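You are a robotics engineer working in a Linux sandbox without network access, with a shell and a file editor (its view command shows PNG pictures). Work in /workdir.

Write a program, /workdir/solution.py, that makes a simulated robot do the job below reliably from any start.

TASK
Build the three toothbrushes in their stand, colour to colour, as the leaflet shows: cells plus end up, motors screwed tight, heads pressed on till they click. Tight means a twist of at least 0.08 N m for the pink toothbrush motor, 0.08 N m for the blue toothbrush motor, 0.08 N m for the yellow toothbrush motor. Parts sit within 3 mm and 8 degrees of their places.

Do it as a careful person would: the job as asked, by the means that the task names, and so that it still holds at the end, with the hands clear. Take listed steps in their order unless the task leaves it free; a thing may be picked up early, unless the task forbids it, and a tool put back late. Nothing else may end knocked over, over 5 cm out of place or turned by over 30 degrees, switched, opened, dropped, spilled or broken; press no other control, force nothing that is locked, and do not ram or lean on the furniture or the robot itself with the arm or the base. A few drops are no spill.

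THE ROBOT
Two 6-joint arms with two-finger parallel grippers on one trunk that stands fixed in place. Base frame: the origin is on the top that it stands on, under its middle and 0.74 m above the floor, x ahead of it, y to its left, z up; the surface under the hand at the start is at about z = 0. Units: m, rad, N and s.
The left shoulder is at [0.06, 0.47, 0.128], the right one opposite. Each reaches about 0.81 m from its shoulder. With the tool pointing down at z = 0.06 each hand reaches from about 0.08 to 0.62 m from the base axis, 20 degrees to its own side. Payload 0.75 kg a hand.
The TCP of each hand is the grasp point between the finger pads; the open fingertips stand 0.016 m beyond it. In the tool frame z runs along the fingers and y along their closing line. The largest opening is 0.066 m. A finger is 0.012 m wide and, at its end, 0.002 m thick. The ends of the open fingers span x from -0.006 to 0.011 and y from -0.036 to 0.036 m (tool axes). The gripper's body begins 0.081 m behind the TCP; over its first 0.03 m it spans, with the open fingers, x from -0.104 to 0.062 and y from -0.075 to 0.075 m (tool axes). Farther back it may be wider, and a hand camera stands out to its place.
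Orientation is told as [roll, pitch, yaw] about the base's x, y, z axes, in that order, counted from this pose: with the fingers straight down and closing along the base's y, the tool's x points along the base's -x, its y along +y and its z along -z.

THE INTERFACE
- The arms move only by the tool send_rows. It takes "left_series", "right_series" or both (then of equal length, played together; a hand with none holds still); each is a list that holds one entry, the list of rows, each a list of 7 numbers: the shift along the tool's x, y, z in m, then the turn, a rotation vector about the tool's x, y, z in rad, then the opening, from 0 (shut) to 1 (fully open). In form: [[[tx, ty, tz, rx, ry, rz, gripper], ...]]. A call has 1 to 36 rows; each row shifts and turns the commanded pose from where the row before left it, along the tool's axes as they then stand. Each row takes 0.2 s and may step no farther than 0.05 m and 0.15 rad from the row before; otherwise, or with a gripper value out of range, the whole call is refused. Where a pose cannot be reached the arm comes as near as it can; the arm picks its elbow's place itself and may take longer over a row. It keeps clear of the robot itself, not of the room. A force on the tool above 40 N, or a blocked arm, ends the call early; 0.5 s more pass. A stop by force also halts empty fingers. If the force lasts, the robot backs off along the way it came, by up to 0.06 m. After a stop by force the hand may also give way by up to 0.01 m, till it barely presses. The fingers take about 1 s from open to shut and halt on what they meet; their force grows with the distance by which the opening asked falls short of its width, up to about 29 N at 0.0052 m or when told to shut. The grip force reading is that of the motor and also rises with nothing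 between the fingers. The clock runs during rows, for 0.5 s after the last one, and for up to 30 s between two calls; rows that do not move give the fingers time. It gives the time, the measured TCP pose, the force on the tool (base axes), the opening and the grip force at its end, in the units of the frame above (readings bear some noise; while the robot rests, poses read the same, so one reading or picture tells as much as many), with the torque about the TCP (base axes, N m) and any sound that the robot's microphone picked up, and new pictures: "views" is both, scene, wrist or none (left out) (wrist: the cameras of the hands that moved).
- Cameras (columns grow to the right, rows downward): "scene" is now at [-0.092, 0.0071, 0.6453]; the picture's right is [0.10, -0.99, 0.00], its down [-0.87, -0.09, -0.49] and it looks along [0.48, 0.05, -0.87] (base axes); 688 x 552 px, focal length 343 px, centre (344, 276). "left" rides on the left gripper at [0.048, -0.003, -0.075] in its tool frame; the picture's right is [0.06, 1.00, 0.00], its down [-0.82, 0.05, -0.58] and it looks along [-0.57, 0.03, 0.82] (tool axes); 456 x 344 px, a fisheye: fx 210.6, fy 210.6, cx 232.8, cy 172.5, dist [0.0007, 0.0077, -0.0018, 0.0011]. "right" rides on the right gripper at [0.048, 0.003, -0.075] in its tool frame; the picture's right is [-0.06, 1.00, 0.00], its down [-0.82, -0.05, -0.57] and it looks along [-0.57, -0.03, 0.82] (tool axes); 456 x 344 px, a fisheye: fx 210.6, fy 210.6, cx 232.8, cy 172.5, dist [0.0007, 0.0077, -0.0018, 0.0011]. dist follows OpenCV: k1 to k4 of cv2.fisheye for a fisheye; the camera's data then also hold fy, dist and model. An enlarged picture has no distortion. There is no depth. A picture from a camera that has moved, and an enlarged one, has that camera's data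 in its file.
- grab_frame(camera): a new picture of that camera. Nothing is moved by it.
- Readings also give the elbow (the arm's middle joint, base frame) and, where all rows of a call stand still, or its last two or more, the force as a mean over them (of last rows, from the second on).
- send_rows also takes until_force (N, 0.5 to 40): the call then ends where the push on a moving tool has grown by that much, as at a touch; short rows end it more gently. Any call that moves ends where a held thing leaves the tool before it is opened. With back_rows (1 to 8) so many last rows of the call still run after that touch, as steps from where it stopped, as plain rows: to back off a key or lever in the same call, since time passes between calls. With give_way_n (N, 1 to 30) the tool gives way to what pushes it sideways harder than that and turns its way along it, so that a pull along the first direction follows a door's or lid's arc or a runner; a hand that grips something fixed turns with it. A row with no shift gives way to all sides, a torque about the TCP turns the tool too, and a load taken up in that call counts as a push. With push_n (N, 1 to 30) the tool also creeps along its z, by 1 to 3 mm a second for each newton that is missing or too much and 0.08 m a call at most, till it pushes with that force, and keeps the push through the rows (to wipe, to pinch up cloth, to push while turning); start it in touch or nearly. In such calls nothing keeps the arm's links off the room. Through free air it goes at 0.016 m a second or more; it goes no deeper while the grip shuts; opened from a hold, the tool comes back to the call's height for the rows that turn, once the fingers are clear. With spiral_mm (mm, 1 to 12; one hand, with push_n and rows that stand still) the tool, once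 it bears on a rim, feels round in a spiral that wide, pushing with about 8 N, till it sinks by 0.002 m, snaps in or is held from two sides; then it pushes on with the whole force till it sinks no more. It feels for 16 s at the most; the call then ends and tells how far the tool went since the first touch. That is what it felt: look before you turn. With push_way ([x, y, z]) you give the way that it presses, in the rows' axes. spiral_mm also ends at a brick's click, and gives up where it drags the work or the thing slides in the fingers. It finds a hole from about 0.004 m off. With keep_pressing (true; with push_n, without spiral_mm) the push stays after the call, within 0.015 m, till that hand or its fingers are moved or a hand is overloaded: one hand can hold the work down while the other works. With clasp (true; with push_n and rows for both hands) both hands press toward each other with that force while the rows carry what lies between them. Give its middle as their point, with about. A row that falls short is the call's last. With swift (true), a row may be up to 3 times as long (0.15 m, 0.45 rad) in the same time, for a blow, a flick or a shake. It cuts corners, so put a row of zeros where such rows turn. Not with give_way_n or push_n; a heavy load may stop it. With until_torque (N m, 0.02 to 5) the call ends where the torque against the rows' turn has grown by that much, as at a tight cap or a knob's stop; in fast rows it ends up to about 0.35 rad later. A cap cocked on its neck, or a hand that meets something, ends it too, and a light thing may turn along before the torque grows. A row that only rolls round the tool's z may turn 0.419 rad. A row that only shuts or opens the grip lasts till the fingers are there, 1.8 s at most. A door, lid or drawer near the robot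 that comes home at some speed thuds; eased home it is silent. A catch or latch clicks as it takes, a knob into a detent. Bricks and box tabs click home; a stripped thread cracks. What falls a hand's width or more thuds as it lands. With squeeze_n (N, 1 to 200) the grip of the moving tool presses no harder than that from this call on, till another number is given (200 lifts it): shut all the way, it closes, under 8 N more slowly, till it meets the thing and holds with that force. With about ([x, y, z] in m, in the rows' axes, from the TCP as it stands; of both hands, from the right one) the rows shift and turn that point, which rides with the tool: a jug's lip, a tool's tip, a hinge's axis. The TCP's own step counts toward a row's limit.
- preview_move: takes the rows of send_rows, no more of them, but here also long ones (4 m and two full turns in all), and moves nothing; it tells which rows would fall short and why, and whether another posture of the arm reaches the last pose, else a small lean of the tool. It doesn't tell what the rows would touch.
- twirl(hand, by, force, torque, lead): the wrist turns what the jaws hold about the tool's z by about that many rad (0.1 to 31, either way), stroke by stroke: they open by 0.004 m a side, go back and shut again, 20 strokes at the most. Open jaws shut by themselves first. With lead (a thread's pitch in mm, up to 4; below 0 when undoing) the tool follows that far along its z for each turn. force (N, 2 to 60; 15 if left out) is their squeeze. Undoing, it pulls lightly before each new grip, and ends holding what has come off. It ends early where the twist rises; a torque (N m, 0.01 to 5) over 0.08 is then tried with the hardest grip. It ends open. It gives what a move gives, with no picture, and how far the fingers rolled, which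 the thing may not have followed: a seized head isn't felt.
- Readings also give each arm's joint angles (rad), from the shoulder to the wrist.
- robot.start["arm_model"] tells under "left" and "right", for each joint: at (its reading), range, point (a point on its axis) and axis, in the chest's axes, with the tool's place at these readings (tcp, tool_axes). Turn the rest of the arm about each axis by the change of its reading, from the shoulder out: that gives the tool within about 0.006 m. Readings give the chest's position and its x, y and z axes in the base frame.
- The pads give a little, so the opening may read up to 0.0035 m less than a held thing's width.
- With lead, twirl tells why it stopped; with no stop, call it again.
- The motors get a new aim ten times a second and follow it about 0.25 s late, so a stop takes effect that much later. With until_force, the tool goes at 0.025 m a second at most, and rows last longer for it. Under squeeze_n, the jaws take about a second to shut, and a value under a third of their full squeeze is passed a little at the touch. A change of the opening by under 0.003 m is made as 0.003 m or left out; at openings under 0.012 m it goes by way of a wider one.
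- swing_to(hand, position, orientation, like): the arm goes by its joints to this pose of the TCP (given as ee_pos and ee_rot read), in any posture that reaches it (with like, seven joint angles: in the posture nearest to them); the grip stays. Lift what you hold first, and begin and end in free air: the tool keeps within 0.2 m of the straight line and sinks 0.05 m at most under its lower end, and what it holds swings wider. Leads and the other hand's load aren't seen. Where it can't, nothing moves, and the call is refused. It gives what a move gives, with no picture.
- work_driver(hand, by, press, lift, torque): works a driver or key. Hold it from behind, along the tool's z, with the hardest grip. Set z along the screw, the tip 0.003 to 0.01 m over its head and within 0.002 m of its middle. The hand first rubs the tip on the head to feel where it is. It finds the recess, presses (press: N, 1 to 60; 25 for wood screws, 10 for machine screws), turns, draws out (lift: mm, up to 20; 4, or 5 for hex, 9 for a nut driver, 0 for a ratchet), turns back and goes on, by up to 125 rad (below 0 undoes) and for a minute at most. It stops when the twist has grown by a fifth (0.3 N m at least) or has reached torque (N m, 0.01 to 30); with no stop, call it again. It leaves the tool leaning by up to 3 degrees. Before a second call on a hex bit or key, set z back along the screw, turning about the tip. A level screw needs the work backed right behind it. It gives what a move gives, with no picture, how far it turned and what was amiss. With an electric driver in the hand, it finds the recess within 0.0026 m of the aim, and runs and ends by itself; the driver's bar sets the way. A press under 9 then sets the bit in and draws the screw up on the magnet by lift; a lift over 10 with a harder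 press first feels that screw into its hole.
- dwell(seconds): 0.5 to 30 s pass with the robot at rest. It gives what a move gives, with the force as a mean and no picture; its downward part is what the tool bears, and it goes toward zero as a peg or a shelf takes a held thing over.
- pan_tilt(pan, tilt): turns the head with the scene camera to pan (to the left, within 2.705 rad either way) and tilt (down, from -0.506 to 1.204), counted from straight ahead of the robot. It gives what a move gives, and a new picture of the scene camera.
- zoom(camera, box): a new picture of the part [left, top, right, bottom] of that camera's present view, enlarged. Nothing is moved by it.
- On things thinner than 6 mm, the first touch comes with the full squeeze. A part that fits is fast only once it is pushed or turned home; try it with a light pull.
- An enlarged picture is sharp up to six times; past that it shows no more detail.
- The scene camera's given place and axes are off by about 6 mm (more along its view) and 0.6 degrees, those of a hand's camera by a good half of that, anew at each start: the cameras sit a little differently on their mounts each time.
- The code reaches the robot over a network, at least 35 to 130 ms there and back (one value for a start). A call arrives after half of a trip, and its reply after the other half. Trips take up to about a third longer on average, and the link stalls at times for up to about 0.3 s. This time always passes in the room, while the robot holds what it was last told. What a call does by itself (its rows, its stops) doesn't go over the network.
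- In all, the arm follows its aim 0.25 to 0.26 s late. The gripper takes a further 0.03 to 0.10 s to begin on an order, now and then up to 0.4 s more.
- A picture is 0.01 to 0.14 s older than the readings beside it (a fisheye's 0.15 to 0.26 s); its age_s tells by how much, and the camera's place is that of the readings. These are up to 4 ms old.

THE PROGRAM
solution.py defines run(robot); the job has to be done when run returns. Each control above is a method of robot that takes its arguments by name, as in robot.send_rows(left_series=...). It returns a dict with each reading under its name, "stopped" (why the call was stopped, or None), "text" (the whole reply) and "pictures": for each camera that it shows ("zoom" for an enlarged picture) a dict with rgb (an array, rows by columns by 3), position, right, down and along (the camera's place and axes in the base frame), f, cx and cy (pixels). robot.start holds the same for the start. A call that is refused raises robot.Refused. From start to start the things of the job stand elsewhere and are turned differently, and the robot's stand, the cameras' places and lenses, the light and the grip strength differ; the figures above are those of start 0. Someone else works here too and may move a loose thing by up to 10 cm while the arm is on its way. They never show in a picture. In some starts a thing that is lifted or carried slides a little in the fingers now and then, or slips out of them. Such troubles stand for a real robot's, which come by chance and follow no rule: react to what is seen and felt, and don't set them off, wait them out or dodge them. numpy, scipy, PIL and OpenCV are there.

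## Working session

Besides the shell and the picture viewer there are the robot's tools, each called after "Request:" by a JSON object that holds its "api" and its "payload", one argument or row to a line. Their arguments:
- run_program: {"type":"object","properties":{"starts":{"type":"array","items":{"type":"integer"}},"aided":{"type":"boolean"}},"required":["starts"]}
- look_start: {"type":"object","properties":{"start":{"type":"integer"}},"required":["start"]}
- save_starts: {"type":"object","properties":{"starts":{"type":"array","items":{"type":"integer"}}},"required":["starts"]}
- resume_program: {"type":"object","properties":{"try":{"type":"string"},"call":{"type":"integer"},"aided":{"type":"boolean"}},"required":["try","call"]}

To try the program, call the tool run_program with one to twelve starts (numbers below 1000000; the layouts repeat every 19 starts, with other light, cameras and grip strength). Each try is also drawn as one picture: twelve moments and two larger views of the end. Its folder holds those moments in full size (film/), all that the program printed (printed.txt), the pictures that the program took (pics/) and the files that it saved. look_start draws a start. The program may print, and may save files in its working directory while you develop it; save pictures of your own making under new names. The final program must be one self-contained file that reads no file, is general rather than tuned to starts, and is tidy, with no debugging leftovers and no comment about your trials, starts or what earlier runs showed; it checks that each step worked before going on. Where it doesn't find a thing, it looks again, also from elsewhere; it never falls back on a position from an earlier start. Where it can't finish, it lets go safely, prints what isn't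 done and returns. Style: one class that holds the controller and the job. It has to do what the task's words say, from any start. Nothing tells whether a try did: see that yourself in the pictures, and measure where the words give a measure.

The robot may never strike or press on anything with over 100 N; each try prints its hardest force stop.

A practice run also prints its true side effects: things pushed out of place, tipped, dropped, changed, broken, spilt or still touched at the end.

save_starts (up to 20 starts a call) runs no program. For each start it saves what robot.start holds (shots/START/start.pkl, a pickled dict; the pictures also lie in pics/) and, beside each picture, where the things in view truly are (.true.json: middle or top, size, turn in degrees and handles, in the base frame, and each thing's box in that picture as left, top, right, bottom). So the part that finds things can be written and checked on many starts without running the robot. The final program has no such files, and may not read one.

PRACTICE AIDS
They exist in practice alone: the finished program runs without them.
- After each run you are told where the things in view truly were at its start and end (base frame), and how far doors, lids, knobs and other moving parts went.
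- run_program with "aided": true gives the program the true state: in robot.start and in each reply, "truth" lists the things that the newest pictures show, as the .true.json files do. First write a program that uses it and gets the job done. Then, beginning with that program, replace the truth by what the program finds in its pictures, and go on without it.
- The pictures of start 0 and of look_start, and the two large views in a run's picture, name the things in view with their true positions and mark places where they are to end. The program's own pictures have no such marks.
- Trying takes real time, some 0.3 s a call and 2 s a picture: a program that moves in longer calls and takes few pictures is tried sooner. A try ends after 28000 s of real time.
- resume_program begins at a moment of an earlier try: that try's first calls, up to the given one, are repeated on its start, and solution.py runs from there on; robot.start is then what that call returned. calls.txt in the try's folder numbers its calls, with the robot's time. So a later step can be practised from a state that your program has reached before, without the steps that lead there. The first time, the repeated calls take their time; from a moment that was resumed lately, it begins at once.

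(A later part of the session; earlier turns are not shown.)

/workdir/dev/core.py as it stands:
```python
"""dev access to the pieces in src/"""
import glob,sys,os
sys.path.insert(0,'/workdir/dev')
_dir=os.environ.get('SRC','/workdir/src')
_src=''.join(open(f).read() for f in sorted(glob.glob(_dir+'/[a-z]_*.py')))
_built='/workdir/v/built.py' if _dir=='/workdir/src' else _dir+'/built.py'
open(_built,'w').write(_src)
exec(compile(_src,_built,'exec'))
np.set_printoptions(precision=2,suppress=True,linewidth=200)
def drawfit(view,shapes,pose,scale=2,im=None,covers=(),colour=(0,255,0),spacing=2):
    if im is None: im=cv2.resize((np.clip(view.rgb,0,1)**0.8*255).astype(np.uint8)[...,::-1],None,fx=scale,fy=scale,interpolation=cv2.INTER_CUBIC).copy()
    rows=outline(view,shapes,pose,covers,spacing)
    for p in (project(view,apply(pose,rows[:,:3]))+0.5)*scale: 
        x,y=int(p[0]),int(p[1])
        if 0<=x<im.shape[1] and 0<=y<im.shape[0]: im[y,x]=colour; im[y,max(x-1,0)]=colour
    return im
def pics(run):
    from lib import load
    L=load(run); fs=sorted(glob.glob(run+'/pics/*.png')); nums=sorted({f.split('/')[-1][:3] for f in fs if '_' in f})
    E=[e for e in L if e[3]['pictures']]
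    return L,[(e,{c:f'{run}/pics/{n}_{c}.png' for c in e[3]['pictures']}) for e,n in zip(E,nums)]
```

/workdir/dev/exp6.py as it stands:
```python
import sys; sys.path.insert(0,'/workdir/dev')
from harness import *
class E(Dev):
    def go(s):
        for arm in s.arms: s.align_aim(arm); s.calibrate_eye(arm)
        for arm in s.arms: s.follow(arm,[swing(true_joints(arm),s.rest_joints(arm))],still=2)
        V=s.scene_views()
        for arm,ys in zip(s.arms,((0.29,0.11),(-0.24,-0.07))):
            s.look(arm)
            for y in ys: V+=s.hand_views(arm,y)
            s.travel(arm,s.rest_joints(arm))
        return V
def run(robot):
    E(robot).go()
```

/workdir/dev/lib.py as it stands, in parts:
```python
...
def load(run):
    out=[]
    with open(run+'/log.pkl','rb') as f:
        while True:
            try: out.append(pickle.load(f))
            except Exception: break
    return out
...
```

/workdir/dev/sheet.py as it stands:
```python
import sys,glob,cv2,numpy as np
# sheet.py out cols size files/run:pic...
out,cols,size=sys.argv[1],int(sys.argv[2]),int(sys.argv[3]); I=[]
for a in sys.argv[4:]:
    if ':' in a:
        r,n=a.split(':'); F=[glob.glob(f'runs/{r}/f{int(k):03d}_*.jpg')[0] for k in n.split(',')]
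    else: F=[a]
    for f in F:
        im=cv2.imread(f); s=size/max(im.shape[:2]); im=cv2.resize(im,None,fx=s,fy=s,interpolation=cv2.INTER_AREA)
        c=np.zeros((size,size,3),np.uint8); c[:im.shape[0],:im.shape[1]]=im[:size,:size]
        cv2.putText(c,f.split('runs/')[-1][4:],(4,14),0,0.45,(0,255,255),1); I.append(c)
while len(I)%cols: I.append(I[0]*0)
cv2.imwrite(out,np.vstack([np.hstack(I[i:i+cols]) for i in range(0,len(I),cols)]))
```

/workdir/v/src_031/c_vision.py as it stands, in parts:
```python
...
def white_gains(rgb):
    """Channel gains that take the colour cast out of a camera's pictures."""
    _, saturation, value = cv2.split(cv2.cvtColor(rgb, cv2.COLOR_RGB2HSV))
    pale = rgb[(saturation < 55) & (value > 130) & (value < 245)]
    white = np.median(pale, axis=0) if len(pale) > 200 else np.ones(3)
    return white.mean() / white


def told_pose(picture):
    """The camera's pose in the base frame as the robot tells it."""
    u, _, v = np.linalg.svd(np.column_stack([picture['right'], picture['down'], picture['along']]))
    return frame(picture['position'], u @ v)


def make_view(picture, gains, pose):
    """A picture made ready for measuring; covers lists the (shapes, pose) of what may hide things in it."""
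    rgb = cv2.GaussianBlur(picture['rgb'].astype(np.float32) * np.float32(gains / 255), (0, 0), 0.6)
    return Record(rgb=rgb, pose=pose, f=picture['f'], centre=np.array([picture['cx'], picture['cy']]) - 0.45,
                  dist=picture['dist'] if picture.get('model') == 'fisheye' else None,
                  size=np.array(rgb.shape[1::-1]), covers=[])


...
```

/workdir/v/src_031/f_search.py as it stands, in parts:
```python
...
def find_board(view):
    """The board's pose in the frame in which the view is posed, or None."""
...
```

```bash
cd /workdir; cat > dev/w1.py <<'EOF'
import sys,glob,json,cv2,numpy as np
sys.path.insert(0,'/workdir/v'); import final as F
run=sys.argv[1]
for f in sorted(glob.glob(f'/workdir/runs/{run}/pics/*_scene.png')):
    p=json.load(open(f[:-4]+'.json')); p['rgb']=cv2.imread(f)[...,::-1].copy()
    v=F.make_view(p,F.white_gains(p['rgb']),F.told_pose(p)); b=F.find_board(v)
    print(f[-13:], None if b is None else (b[:3,3].round(4), round(np.degrees(np.arctan2(b[1,0],b[0,0])),2)))
EOF
python3 dev/w1.py 031_start45; ls runs/031_start45/pics | grep png | sed -n 1,400p | tr '\n' ' ' | sed 's/.png//g' | cut -c1-5000; sed -n '150,175p;250,275p;572,602p' runs/031_start45/calls.txt | tr '\n' ';'
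```

```text
000_scene.png (array([0.1853, 0.0107, 0.0019]), np.float64(-0.18))
012_scene.png (array([0.1852, 0.0106, 0.0019]), np.float64(-0.18))
187_scene.png (array([0.1854, 0.0106, 0.0016]), np.float64(-0.12))
295_scene.png (array([0.1853, 0.0106, 0.0017]), np.float64(-0.13))
640_scene.png (array([0.179 , 0.0095, 0.0017]), np.float64(-1.3))
766_scene.png (array([0.1752, 0.0083, 0.0011]), np.float64(-2.09))
834_scene.png (array([0.1719, 0.0069, 0.0013]), np.float64(-2.42))
000_left 000_right 000_scene 002_left 003_zoom 005_right 006_zoom 012_scene 013_zoom 014_zoom 015_zoom 016_left 018_left 019_zoom 020_zoom 023_left 024_zoom 025_zoom 027_right 030_right 031_zoom 032_zoom 034_right 035_zoom 036_zoom 041_right 042_zoom 054_right 055_zoom 064_right 065_zoom 069_left 070_zoom 086_left 088_zoom 109_left 110_zoom 113_left 114_zoom 124_left 125_zoom 138_left 139_zoom 142_left 143_zoom 153_left 154_zoom 164_left 165_zoom 168_left 169_zoom 187_scene 188_zoom 189_zoom 190_zoom 191_left 193_left 194_zoom 195_zoom 197_left 198_zoom 199_zoom 201_right 203_right 204_zoom 205_zoom 208_right 209_zoom 210_zoom 214_left 215_zoom 225_left 226_zoom 240_left 241_zoom 244_left 245_zoom 254_left 255_zoom 270_left 271_zoom 275_left 276_zoom 295_scene 296_zoom 297_zoom 298_zoom 299_left 301_left 302_zoom 303_zoom 305_left 306_zoom 307_zoom 309_right 311_right 312_zoom 313_zoom 315_right 316_zoom 317_zoom 322_left 323_zoom 333_left 334_zoom 345_left 346_zoom 350_right 351_zoom 361_right 362_zoom 372_right 373_zoom 380_right 381_zoom 383_right 384_zoom 393_right 394_zoom 405_right 406_zoom 414_right 415_zoom 422_right 423_zoom 426_right 427_zoom 437_right 438_zoom 449_right 450_zoom 453_right 454_zoom 465_right 466_zoom 473_right 474_zoom 477_right 478_zoom 487_right 488_zoom 496_right 497_zoom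 506_right 507_zoom 514_right 515_zoom 518_right 519_zoom 530_right 531_zoom 537_right 538_zoom 541_left 542_zoom 564_left 565_zoom 572_left 573_zoom 579_left 580_zoom 582_left 583_zoom 591_left 592_zoom 599_left 600_zoom 608_left 609_zoom 617_left 618_zoom 621_right 622_zoom 640_scene 641_zoom 642_zoom 643_zoom 644_left 646_left 647_zoom 648_zoom 650_left 651_zoom 652_zoom 654_right 656_right 657_zoom 658_zoom 660_right 661_zoom 662_zoom 664_left 666_left 667_zoom 668_zoom 670_left 671_zoom 672_zoom 674_left 675_zoom 676_zoom 678_right 680_right 681_zoom 682_zoom 684_right 685_zoom 686_zoom 690_right 691_zoom 701_right 702_zoom 713_right 714_zoom 716_right 717_zoom 727_right 728_zoom 743_right 744_zoom 746_right 747_zoom 766_scene 767_zoom 768_zoom 769_zoom 770_left 772_left 773_zoom 774_zoom 776_left 777_zoom 778_zoom 780_right 782_right 783_zoom 784_zoom 786_right 787_zoom 788_zoom 790_left 792_left 793_zoom 794_zoom 796_left 797_zoom 798_zoom 800_left 801_zoom 802_zoom 804_right 806_right 807_zoom 808_zoom 810_right 811_zoom 812_zoom 816_right 817_zoom 834_scene 835_zoom 836_zoom 837_zoom 838_left 840_left 841_zoom 842_zoom 844_left 845_zoom 846_zoom 848_right 850_right 851_zoom 852_zoom 854_right 855_zoom 856_zoom 859_right 860_zoom 871_right 872_zoom 881_right 882_zoom 886_right 887_zoom 896_right 897_zoom 912_right 913_zoom 915_right 916_zoom 927_right 928_zoom 945_right 946_zoom 948_right 949_zoom 958_right 959_zoom 976_right 977_zoom 
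150 216.9 s send_rows;151 217.8 s send_rows;152 218.8 s send_rows;153 219.5 s send_rows;154 220.3 s send_rows;155 221.5 s send_rows;156 222.5 s send_rows;157 224.3 s send_rows;158 225.2 s send_rows;159 227.4 s send_rows;160 228.2 s swing_to;161 229.1 s send_rows;162 229.9 s swing_to;163 233.1 s send_rows;164 234.6 s send_rows;165 235.6 s send_rows;166 235.6 s grab_frame;167 236.0 s zoom;168 236.1 s zoom;169 236.1 s zoom;170 236.2 s grab_frame;171 238.7 s send_rows;172 238.7 s grab_frame;173 238.8 s zoom;174 238.8 s zoom;175 241.5 s send_rows;250 367.1 s send_rows;251 368.0 s send_rows;252 369.0 s send_rows;253 369.7 s send_rows;254 370.5 s send_rows;255 371.7 s send_rows;256 373.2 s send_rows;257 381.2 s send_rows;258 382.8 s send_rows;259 383.7 s send_rows;260 386.1 s send_rows;261 386.9 s swing_to;262 387.6 s send_rows;263 388.4 s swing_to;264 393.6 s send_rows;265 394.9 s send_rows;266 395.7 s send_rows;267 395.7 s grab_frame;268 396.1 s zoom;269 396.1 s zoom;270 396.2 s zoom;271 396.3 s grab_frame;272 398.7 s send_rows;273 398.8 s grab_frame;274 398.8 s zoom;275 398.9 s zoom;572 1202.8 s send_rows;573 1202.9 s grab_frame;574 1203.0 s zoom;575 1214.7 s send_rows;576 1217.9 s send_rows;577 1217.9 s grab_frame;578 1218.0 s zoom;579 1219.0 s send_rows;580 1219.9 s send_rows;581 1220.9 s send_rows;582 1221.7 s send_rows;583 1222.4 s send_rows;584 1223.6 s send_rows;585 1225.2 s send_rows;586 1226.7 s send_rows;587 1227.7 s send_rows;588 1228.5 s swing_to;589 1229.7 s send_rows;590 1232.1 s send_rows;591 1232.9 s swing_to;592 1235.5 s send_rows;593 1236.6 s send_rows;594 1238.2 s send_rows;595 1238.2 s grab_frame;596 1238.6 s zoom;597 1238.7 s zoom;598 1238.8 s zoom;599 1238.9 s grab_frame;600 1241.3 s send_rows;601 1241.4 s grab_frame;602 1241.5 s zoom;
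```

```bash
cd /workdir; P=runs/031_start45/pics; python3 dev/sheet.py v/a.png 4 400 $P/621_right.png $P/622_zoom.png $P/641_zoom.png $P/661_zoom.png $P/746_right.png $P/747_zoom.png $P/767_zoom.png $P/783_zoom.png $P/816_right.png $P/817_zoom.png $P/835_zoom.png $P/860_zoom.png; sed -n '690,720p;765,785p' runs/031_start45/calls.txt | tr '\n' ';'
```

```text
690 1377.4 s send_rows;691 1378.2 s send_rows;692 1379.1 s send_rows;693 1380.1 s send_rows;694 1381.0 s send_rows;695 1382.1 s send_rows;696 1384.1 s send_rows;697 1384.1 s grab_frame;698 1384.2 s zoom;699 1389.4 s send_rows;700 1389.5 s grab_frame;701 1389.5 s zoom;702 1390.5 s send_rows;703 1391.5 s send_rows;704 1392.3 s send_rows;705 1393.0 s send_rows;706 1394.0 s send_rows;707 1394.8 s send_rows;708 1395.5 s send_rows;709 1396.7 s send_rows;710 1398.2 s send_rows;711 1398.9 s send_rows;712 1399.7 s swing_to;713 1400.6 s send_rows;714 1404.2 s send_rows;715 1405.0 s swing_to;716 1408.0 s send_rows;717 1408.8 s send_rows;718 1410.3 s send_rows;719 1410.4 s grab_frame;720 1410.8 s zoom;765 1455.8 s zoom;766 1459.1 s send_rows;767 1492.9 s send_rows;768 1493.0 s grab_frame;769 1493.0 s zoom;770 1494.1 s send_rows;771 1495.0 s send_rows;772 1496.0 s send_rows;773 1496.8 s send_rows;774 1497.5 s send_rows;775 1498.5 s send_rows;776 1500.1 s send_rows;777 1501.6 s send_rows;778 1502.3 s send_rows;779 1503.1 s swing_to;780 1504.0 s send_rows;781 1506.4 s send_rows;782 1507.2 s swing_to;783 1511.0 s send_rows;784 1511.7 s send_rows;785 1513.3 s send_rows;
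```

View /workdir/v/a.png

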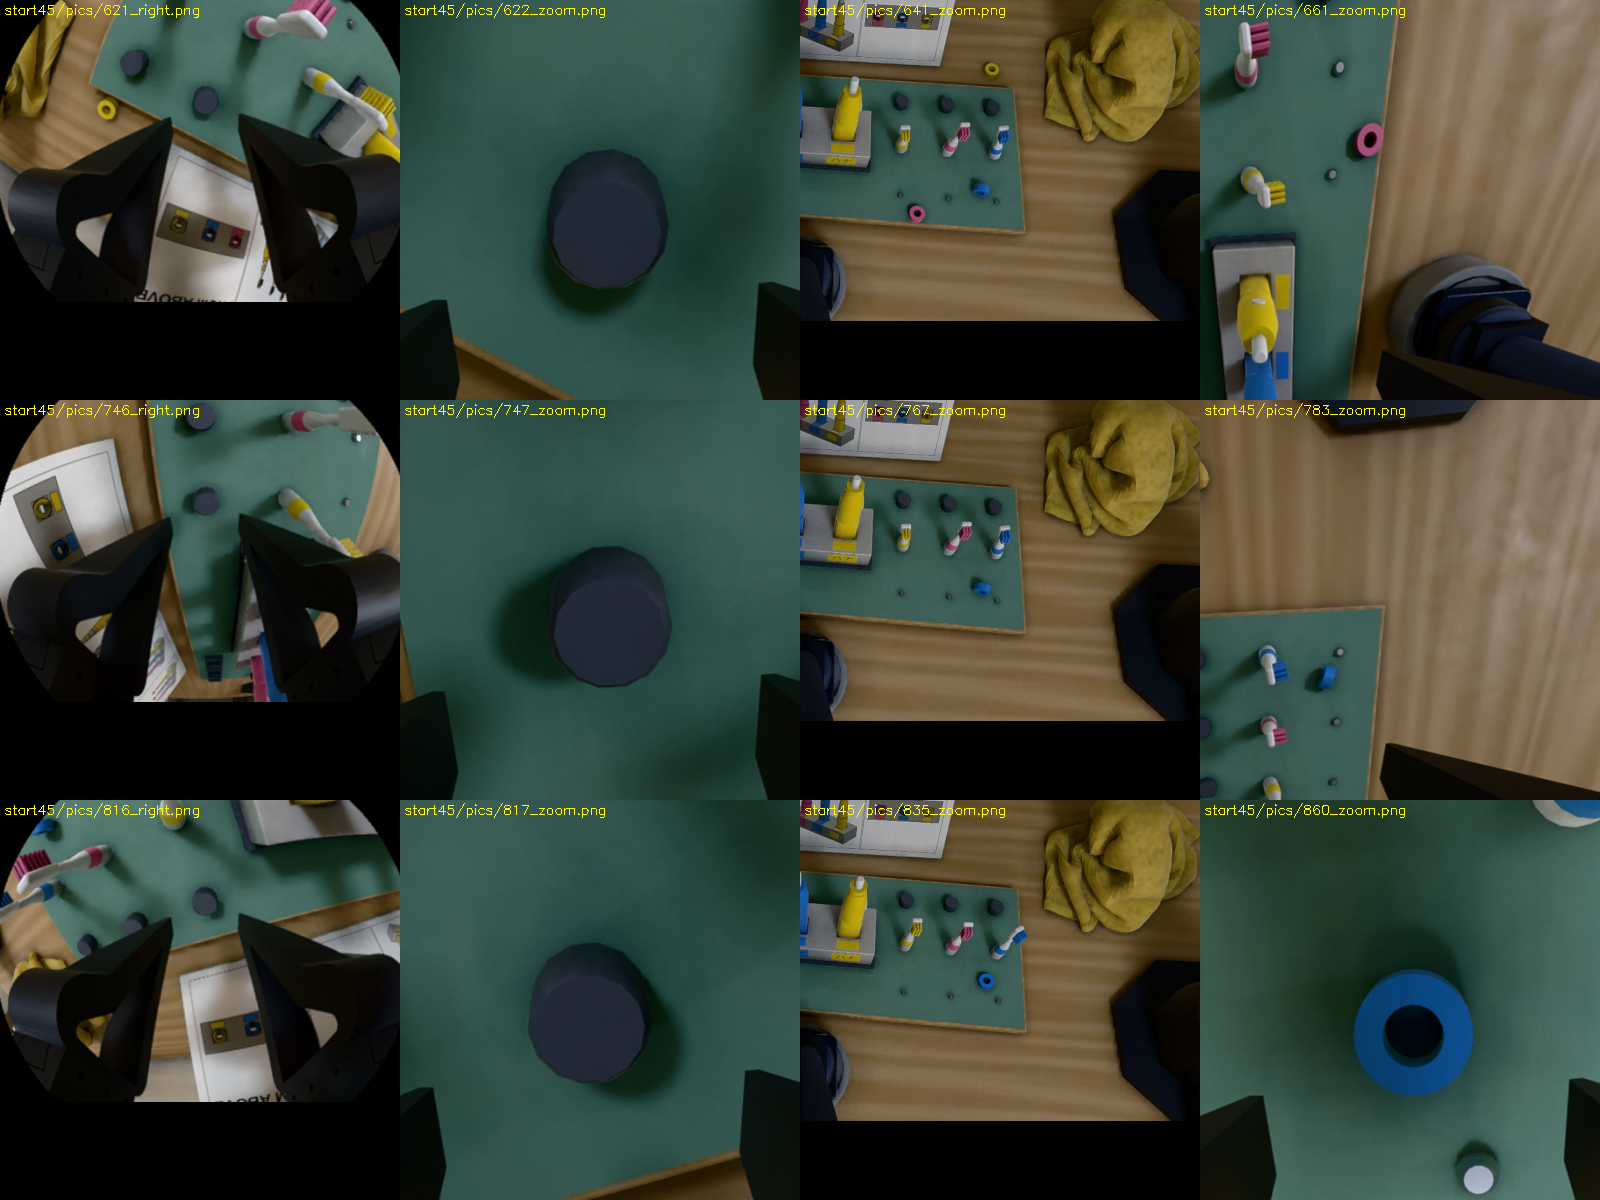

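```bash
cd /workdir; cat > dev/w2.py <<'EOF'
"""pictures round each renewed survey of an untraced run"""
import sys,glob,os
run=sys.argv[1]; P=sorted(glob.glob(f'/workdir/runs/{run}/pics/*.png'))
S=[i for i,p in enumerate(P) if p.endswith('_scene.png')][2:]
for i in S: print(' '.join(os.path.basename(p)[:-4] for p in P[i-6:i+4]))
EOF
for k in 38 45 52; do echo $k; python3 dev/w2.py 031_start$k; done; P=runs/031_start45/pics; python3 dev/sheet.py v/a.png 4 400 $P/154_zoom.png $P/165_zoom.png $P/168_left.png $P/169_zoom.png $P/190_zoom.png $P/215_zoom.png $P/255_zoom.png $P/271_zoom.png $P/275_left.png $P/276_zoom.png $P/298_zoom.png $P/323_zoom.png
```

```text
38
543_right 544_zoom 557_right 558_zoom 560_right 561_zoom 578_scene 579_zoom 580_zoom 581_zoom
45
153_left 154_zoom 164_left 165_zoom 168_left 169_zoom 187_scene 188_zoom 189_zoom 190_zoom
254_left 255_zoom 270_left 271_zoom 275_left 276_zoom 295_scene 296_zoom 297_zoom 298_zoom
608_left 609_zoom 617_left 618_zoom 621_right 622_zoom 640_scene 641_zoom 642_zoom 643_zoom
727_right 728_zoom 743_right 744_zoom 746_right 747_zoom 766_scene 767_zoom 768_zoom 769_zoom
808_zoom 810_right 811_zoom 812_zoom 816_right 817_zoom 834_scene 835_zoom 836_zoom 837_zoom
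52
216_right 217_zoom 232_right 233_zoom 235_right 237_zoom 246_scene 247_zoom 248_zoom 249_zoom
```

View /workdir/v/a.png

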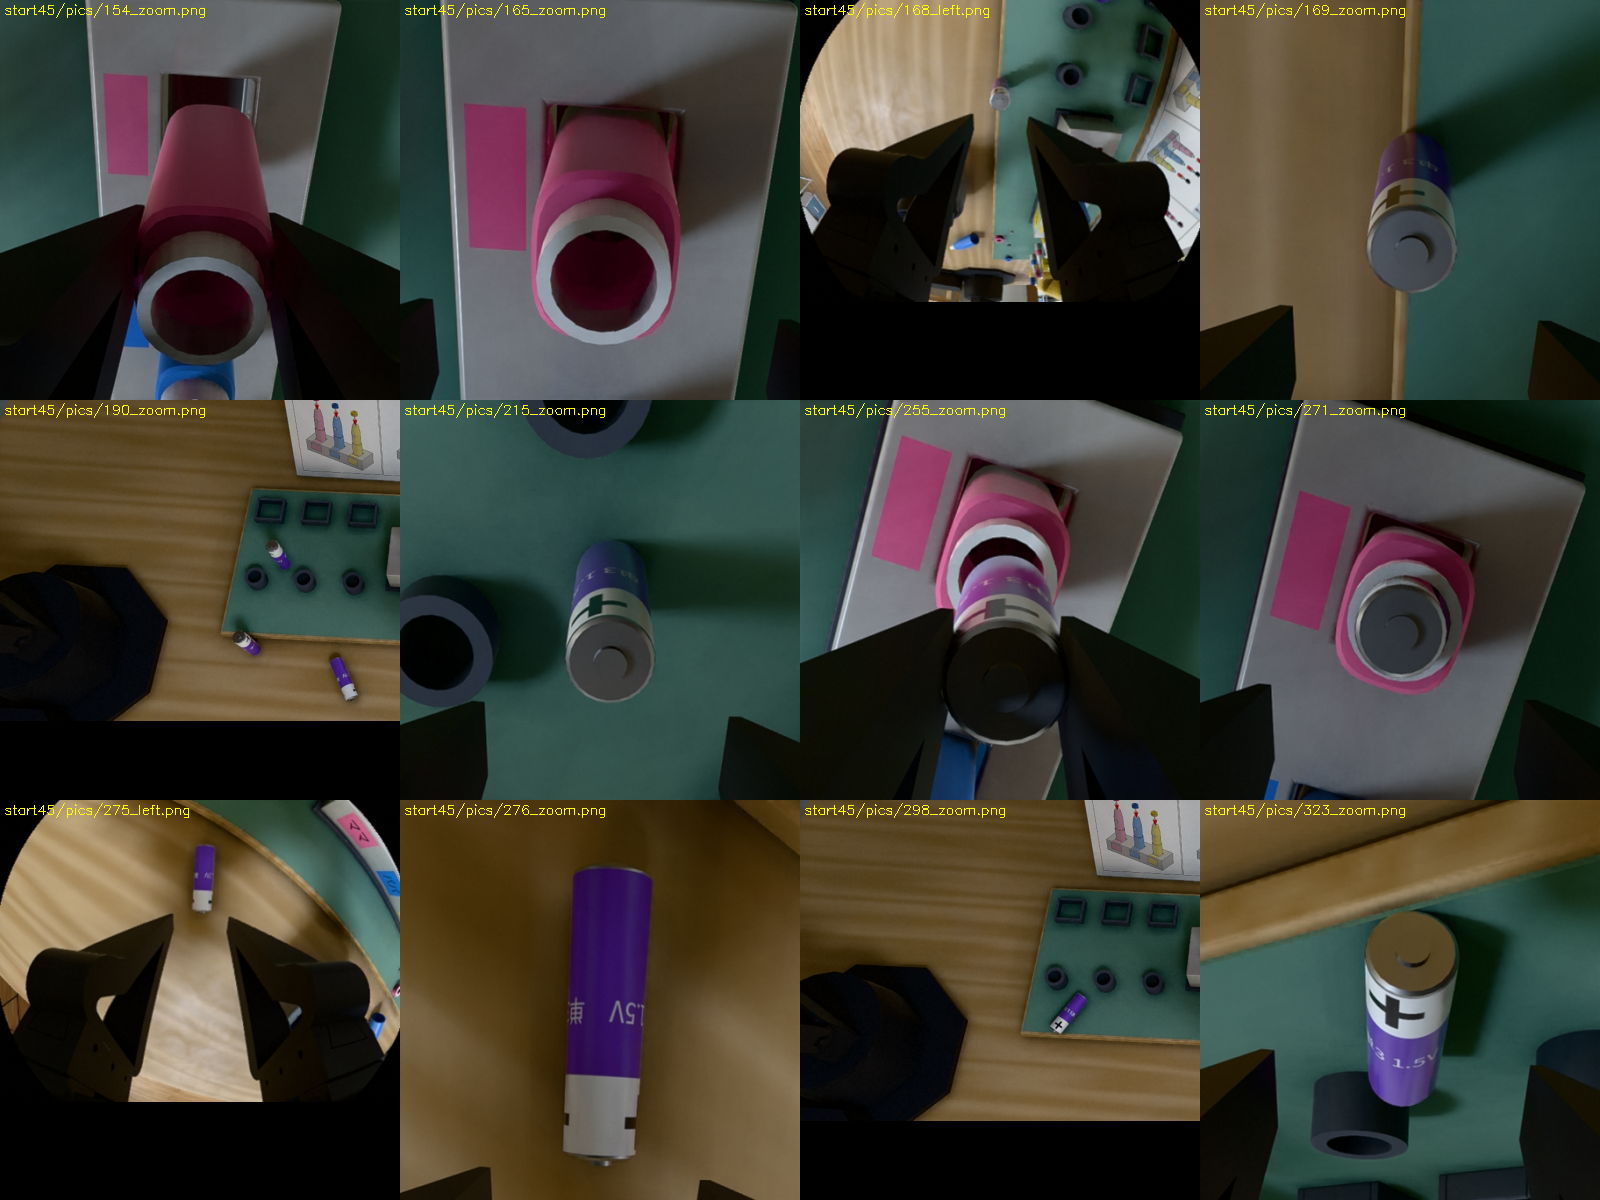

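```bash
cd /workdir; P=runs/031_start38/pics; Q=runs/031_start52/pics; ls $P | grep png | awk -F_ '$1>=578 && $1<=660' | tr '\n' ' '; echo; ls $Q | grep png | awk -F_ '$1>=246 && $1<=300' | tr '\n' ' '; python3 dev/sheet.py v/a.png 4 400 $P/558_zoom.png $P/560_right.png $P/561_zoom.png $P/579_zoom.png $Q/013_zoom.png $Q/235_right.png $Q/237_zoom.png $Q/247_zoom.png
```

```text
578_scene.png 579_zoom.png 580_zoom.png 581_zoom.png 582_left.png 584_left.png 585_zoom.png 586_zoom.png 588_left.png 589_zoom.png 590_zoom.png 592_right.png 594_right.png 595_zoom.png 596_zoom.png 598_right.png 599_zoom.png 600_zoom.png 603_left.png 604_zoom.png 613_left.png 614_zoom.png 628_left.png 629_zoom.png 632_right.png 633_zoom.png 645_right.png 646_zoom.png 
246_scene.png 247_zoom.png 248_zoom.png 249_zoom.png 250_left.png 252_left.png 253_zoom.png 254_zoom.png 256_left.png 257_zoom.png 258_zoom.png 260_right.png 262_right.png 263_zoom.png 264_zoom.png 266_right.png 267_zoom.png 268_zoom.png 273_right.png 274_zoom.png 283_right.png 284_zoom.png 293_right.png 294_zoom.png [ WARN:0@0.058] global loadsave.cpp:275 findDecoder imread_('runs/031_start52/pics/013_zoom.png'): can't open/read file: check file path/integrity
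Traceback (most recent call last):
  File "/workdir/dev/sheet.py", line 9, in <module>
    im=cv2.imread(f); s=size/max(im.shape[:2]); im=cv2.resize(im,None,fx=s,fy=s,interpolation=cv2.INTER_AREA)
                                 ^^^^^^^^
AttributeError: 'NoneType' object has no attribute 'shape'
```

View /workdir/v/a.png

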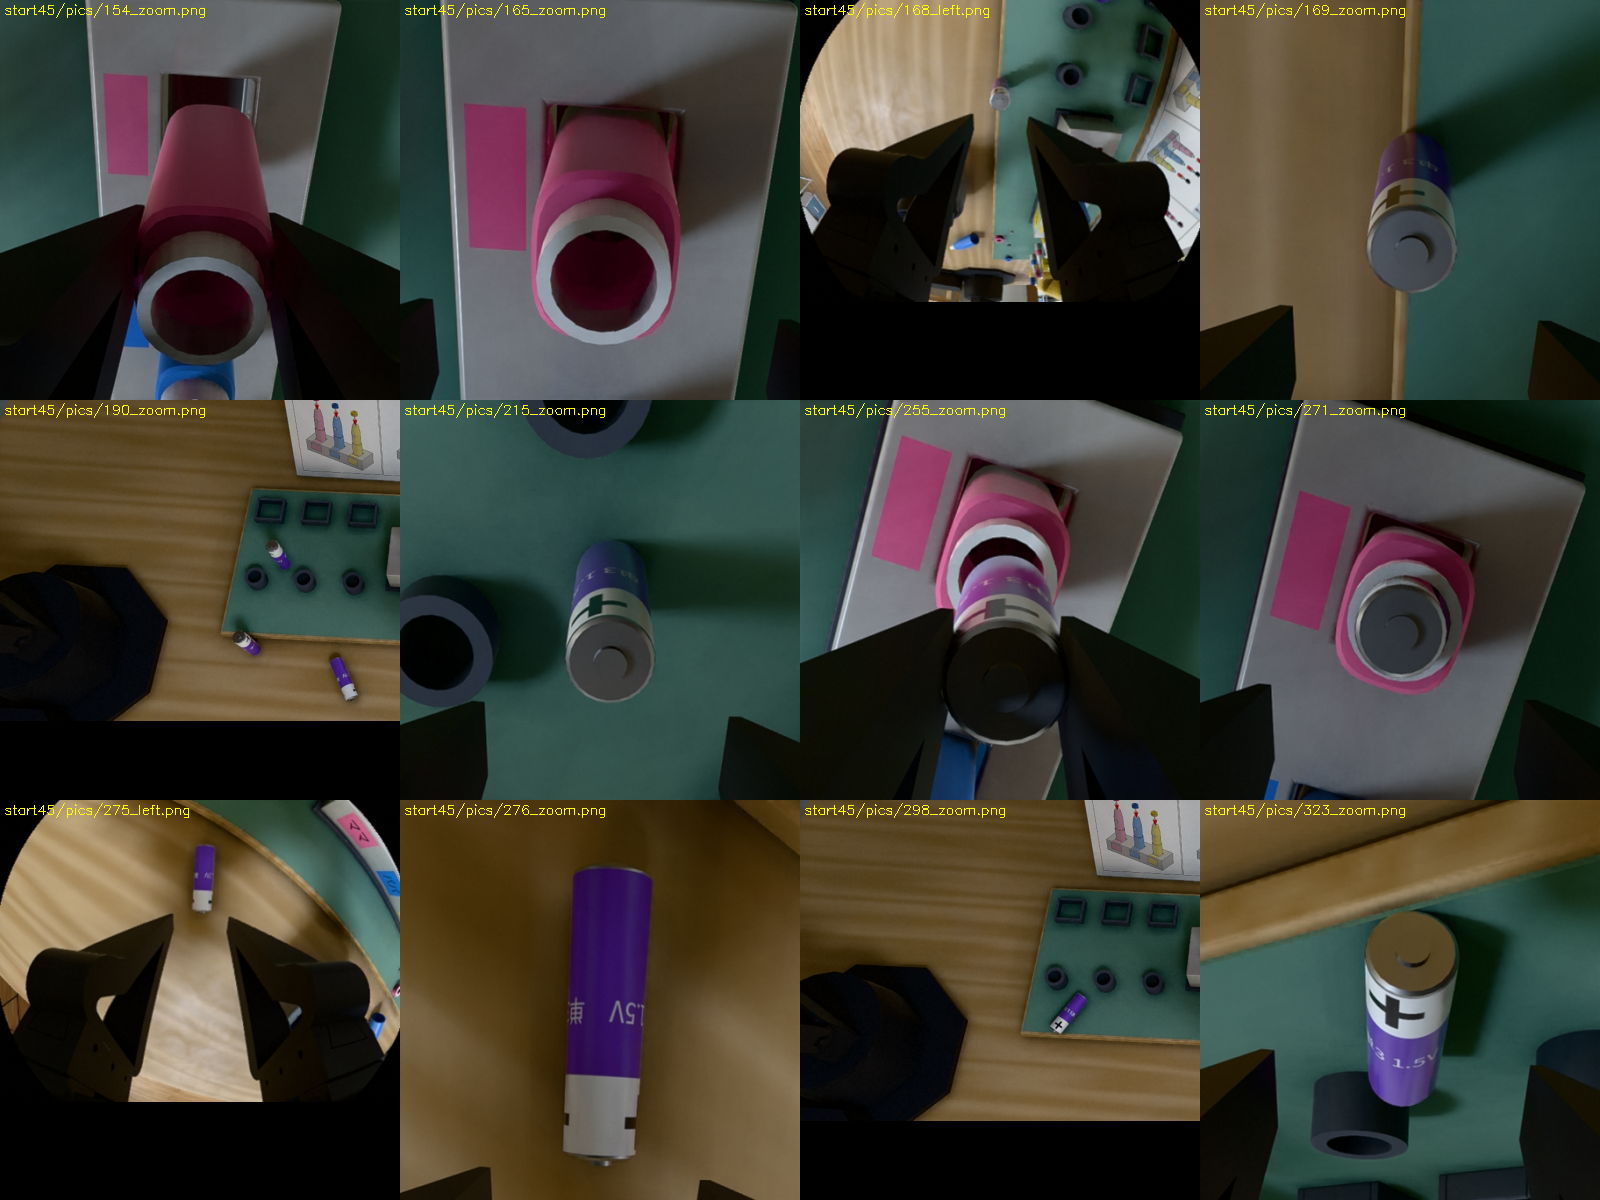

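```bash
cd /workdir; P=runs/031_start38/pics; Q=runs/031_start52/pics; Z=$(ls $Q/*zoom.png | sed -n 3p); python3 dev/sheet.py v/b.png 4 400 $P/558_zoom.png $P/560_right.png $P/561_zoom.png $P/579_zoom.png $Z $Q/235_right.png $Q/237_zoom.png $Q/247_zoom.png
```

```text
(no output)
```

View /workdir/v/b.png

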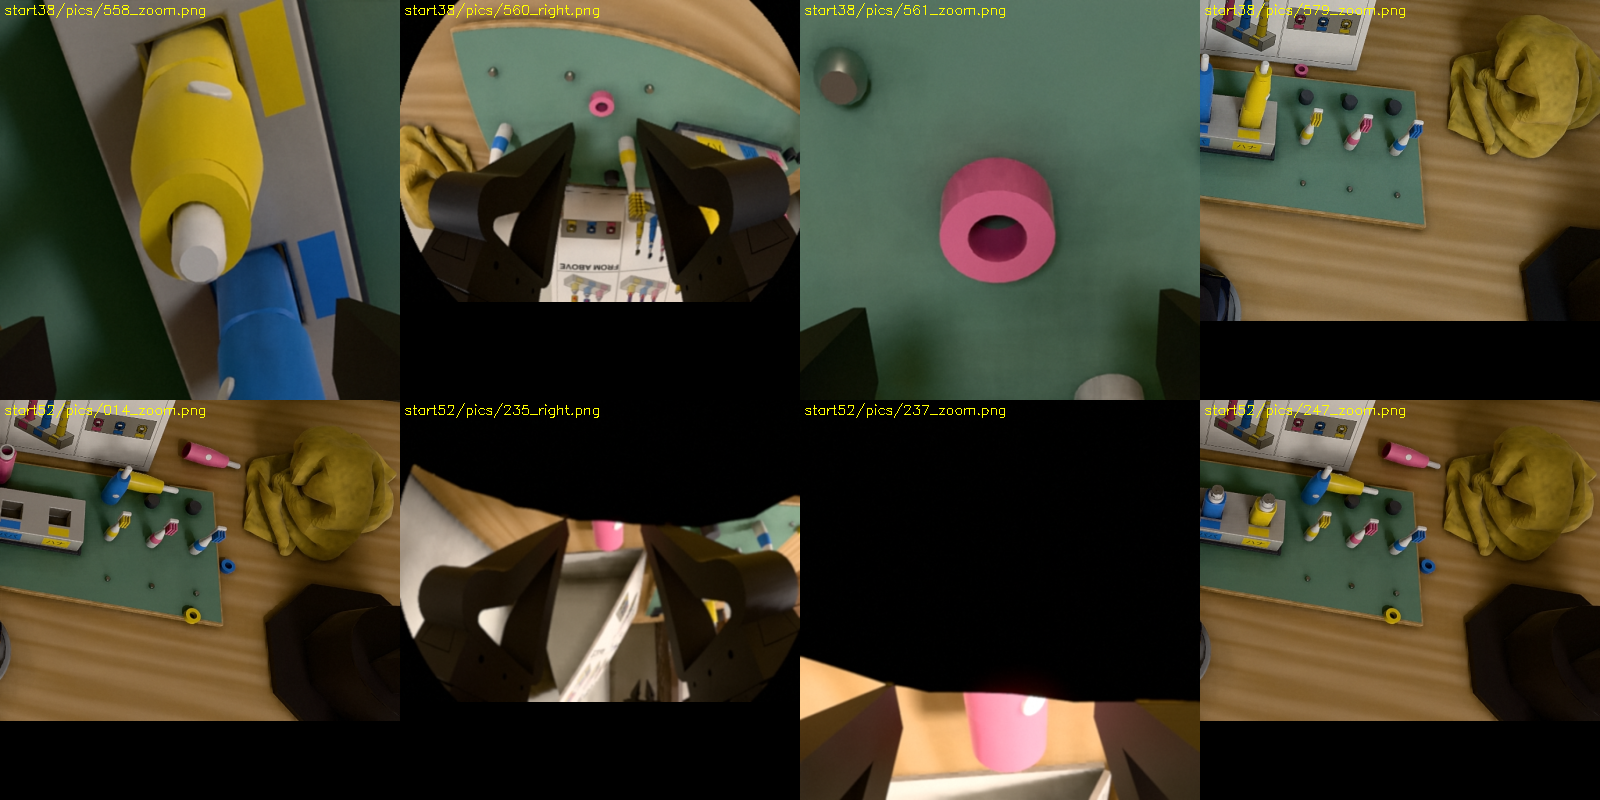

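```bash
cd /workdir; cat runs/031_start52/pics/235_right.json; echo; cat runs/031_start52/pics/273_right.json; echo; cat dev/harness.py | head -80; cat dev/q2.py; ls v/*.pkl | head -30
```

```text
{"position": [0.3191, -0.4121, 0.1081], "right": [-0.9855, 0.1692, 0.0118], "down": [0.0877, 0.4486, 0.8895], "along": [0.1451, 0.8776, -0.4569], "f": 210.6, "cx": 232.8, "cy": 172.5, "fy": 210.6, "dist": [0.0007, 0.0077, -0.0018, 0.0011], "model": "fisheye", "age_s": 0.212}
{"position": [0.196, -0.1621, 0.2054], "right": [0.0711, 0.9973, 0.0164], "down": [0.8284, -0.0682, 0.556], "along": [0.5556, -0.0259, -0.8311], "f": 210.6, "cx": 232.8, "cy": 172.5, "fy": 210.6, "dist": [0.0007, 0.0077, -0.0018, 0.0011], "model": "fisheye", "age_s": 0.21}
"""dev wrapper: trace, log, checkpoints, replay"""
from core import *
from lib import Logger,load
import time,pickle,json
from PIL import Image
def fmt(v):
    return np.array2string(v,precision=1,separator=' ').replace('\n','') if isinstance(v,np.ndarray) else f'{v:.3g}' if isinstance(v,float) else str(v)
class Replay:
    class Refused(Exception): pass
    def __init__(s,run,first=0,check=True):
        s.run=run; s.L={e[0]:e for e in load(run)}; s._n=first; s.check=check
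        s.nums=sorted({int(f.split('/')[-1].split('_')[0]) for f in glob.glob(run+'/pics/[0-9]*.png')}); s.start=s.reply(first)
    def reply(s,n):
        r=dict(s.L[n][3]); P={}
        for c,p in r['pictures'].items(): P[c]=dict(p,rgb=np.array(Image.open(f'{s.run}/pics/{s.nums[r["pic"]]:03d}_{c}.png').convert('RGB')))
        r['pictures']=P; return r
    def __getattr__(s,name):
        def g(**kw):
            s._n+=1
            if s._n not in s.L: raise EOFError(s._n)
            if s.L[s._n][1]!=name: raise EOFError(f'diverged at {s._n}: {name} vs {s.L[s._n][1]}')
            return s.reply(s._n)
        return g
class Dev(ToothbrushBuilder):
    def __init__(s,robot,log=None,state=None):
        s.log=log or open('trace.txt','w'); s.t=0; s.npic=0; s.truth={}; s.live=not isinstance(robot,Replay) and not hasattr(type(robot),'mock'); s.cpu0=time.process_time()
        robot=Logger(robot) if s.live else robot
        if state is None: super().__init__(robot)
        else: s.__dict__.update(state); s.robot=robot; s.note(robot.start)
    def checkpoint(s,what=''):
        if s.live:
            s.note(s.robot.dwell(seconds=0.5)); os.makedirs('ck',exist_ok=True)
            pickle.dump({k:v for k,v in s.__dict__.items() if k not in('robot','log','live','cpu0','last')},open(f'ck/{s.robot._n}_{s.t:.2f}.pkl','wb'))
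        else: s.note(s.robot.dwell(seconds=0.5))
        s.trace('CHECKPOINT',what=what,cpu=time.process_time()-s.cpu0)
    def note(s,reply):
        s.t=reply['t']; s.last=reply
        if reply.get('stopped'): s.trace('STOP',why=reply['stopped'])
        return super().note(reply)
    def grab(s,camera):
        r=s.robot.grab_frame(camera=camera); p=r['pictures'][camera]; s.truth=r.get('truth',[])
        for t in s.truth:
            if 'pink bristled' in t['name'] and not hasattr(s,'B'): s.B=frame((t['centre'][0]+0.002,t['centre'][1]+0.191,0))
        return make_view(p,s.gains[camera],told_pose(p))
    def true(s,p,pose=None):
        pose=p.pose if pose is None else pose
        C=[t for t in s.truth if t['name'].endswith(p.kind) and (p.kind=='cell' or t['name'].startswith(COLOUR_NAMES[p.colour]))]
        if not C or not hasattr(s,'B'): return '?'
        c=apply(pose,p.form.length/2*Z); t=min(C,key=lambda t:norm(apply(inverse(s.B),t['centre'])-c))
        return f"{fmt(apply(inverse(s.B),t['centre'])*1000)}y{t['yaw']}t{t['tilt']}"
    def trace(s,label,views=None,shapes=None,pose=None,true=None,**kw):
        if label=='cand' and not getattr(s,'verbose',0): return
        if true is not None: kw['mid']=apply(pose,true.form.length/2*Z)*1000; kw['spin']=np.degrees(np.arctan2(pose[1,0],pose[0,0])); kw['tilt']=np.degrees(np.arccos(min(pose[2,2],1))); kw['true']=s.true(true,pose); kw.pop('at',0)
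        if views:
            s.npic+=1; cv2.imwrite(f'f{s.npic:03d}_{label}.jpg',drawfit(views[-1],shapes,pose,1)); kw['pic']=s.npic
        print(f'{s.t:6.1f} #{getattr(s.robot,"_n",0) if hasattr(s,"robot") else 0}',label,' '.join(f'{k}={fmt(v)}' for k,v in kw.items()),file=s.log,flush=True)
    def send(s,arm,rows,**kw):
        before=arm.read; r=super().send(arm,rows,**kw)
        if s.extra(r)!={'stopped':None}: s.trace('EXTRA',x=s.extra(r))
        if s.live:
            with open('moves.pkl','ab') as f: pickle.dump((arm.name,before,arm.read,arm.aim,arm.way.copy(),len(rows),kw,links(arm,arm.read).loads,r['stopped']),f)
        return r
    def extra(s,r): return {k:v for k,v in r.items() if not k.startswith(('left','right','chest','head')) and k not in('t','text','truth','pictures')}
    def force(s,arm): return np.array(s.last[arm.name+'_contact_force'],float)
    def advance(s):
        s.checkpoint(); return super().advance()
    def part(s,name): return [p for p in s.parts if p.name==name][0]
def make(cls,robot):
    if robot.start['t']<0.01: return cls(robot)
    C=[]
    for f in glob.glob('/workdir/runs/*/ck/*.pkl'):
        if abs(float(f.split('_')[-1][:-4])-robot.start['t'])<0.006: C.append(f)
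    print('resuming from',C)
    return cls(robot,state=pickle.load(open(sorted(C)[-1],'rb')))
from exp6 import *
import io
def survey_run(s): return sorted(glob.glob(f'/workdir/runs/01[789]_start{s}'))[-1]
def truths(R):
    T={}
    for e in R.L.values():
        for t in e[3].get('truth',[]): T[(t['name'],tuple(np.round(t['centre'],2)))]=t
    T=list(T.values()); hd=[t for t in T if 'pink bristled' in t['name']][0]['centre']; return T,frame((hd[0]+0.002,hd[1]+0.191,0))
def compare(b,T,B):
    out=[]
    for p in b.parts:
        if p.pose is None: out.append(f'{p.name}:MISSING'); continue
        c=apply(p.pose,[-0.002*(p.kind=='head'),0,p.form.length/2]); C=[t for t in T if t['name'].endswith(p.kind) and (p.kind=='cell' or t['name'].startswith(COLOUR_NAMES[p.colour]))]
        t=min(C,key=lambda t:norm(apply(inverse(B),t['centre'])-c)); d=(c-apply(inverse(B),t['centre']))*1000; tilt=np.degrees(np.arccos(p.pose[2,2])); dt=tilt-t['tilt']
        if p.kind=='ring' and t['tilt']==180: dt=tilt
        sp=0
        if p.kind in('handle','head') and t['tilt']==0: per=180 if p.kind=='handle' else 360; sp=(np.degrees(np.arctan2(p.pose[1,0],p.pose[0,0]))-t['yaw']-90+per/2)%per-per/2
        if norm(d)>2.5 or abs(dt)>5 or abs(sp)>12: out.append(f'{p.name}:d{d.round()} tilt{dt:.0f} spin{sp:.0f}')
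    return out
def getviews(s):
    V,T,B,st=pickle.load(open(f'/workdir/v/views_{s}.pkl','rb')); st["clicked"]=False
    for v in V: v.rgb=v.rgb.astype(np.float32)
    return V,T,B,st
if __name__=='__main__':
  os.chdir('/workdir/v')
  for s in map(int,sys.argv[1:]):
    V,T,B,st=getviews(s); log=io.StringIO(); b=E(Replay(survey_run(s)),log,st); b.parts=[make_part(p.kind,p.colour) for p in b.parts]; t0=time.process_time()
    weigh_colours(V)
    b.find_surroundings(V); t1=time.process_time()
    b.find_parts(V,b.parts,lattice(np.arange(-0.25,0.26,0.004),np.arange(-0.45,0.5,0.004)),SEARCH_ROUNDS)
    open(f'q2_{s}.txt','w').write(log.getvalue()); print(s,f'{t1-t0:.1f}s {time.process_time()-t1:.1f}s',*compare(b,T,B),flush=True)
    pickle.dump({k:v for k,v in b.__dict__.items() if k not in('robot','log','live','cpu0','last')},open(f'state_{s}.pkl','wb'))
    continue
    ims=[]
    for v in V:
        sc=1 if v.dist is None else 1.5; im=None
        for p in b.parts:
            if p.pose is not None: im=drawfit(v,p.shapes,p.pose,sc,im,[(BOARD,np.eye(4))],spacing=2)
        ims.append(im)
    from sheet import sheet; sheet(ims,f'q2_{s}.jpg',4,480,400)
v/dump_020_start0.pkl
v/dump_020_start2.pkl
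v/dump_020_start4.pkl
v/eyes.pkl
v/log.pkl
v/noway.pkl
v/noway_1.pkl
v/noway_10.pkl
v/noway_17.pkl
v/noway_18.pkl
v/noway_2.pkl
v/noway_6.pkl
v/noway_7.pkl
v/noway_8.pkl
v/poses.pkl
v/state_0.pkl
v/state_1.pkl
v/state_10.pkl
v/state_11.pkl
v/state_12.pkl
v/state_13.pkl
v/state_14.pkl
v/state_15.pkl
v/state_16.pkl
v/state_17.pkl
v/state_18.pkl
v/state_2.pkl
v/state_3.pkl
v/state_4.pkl
v/state_5.pkl
```

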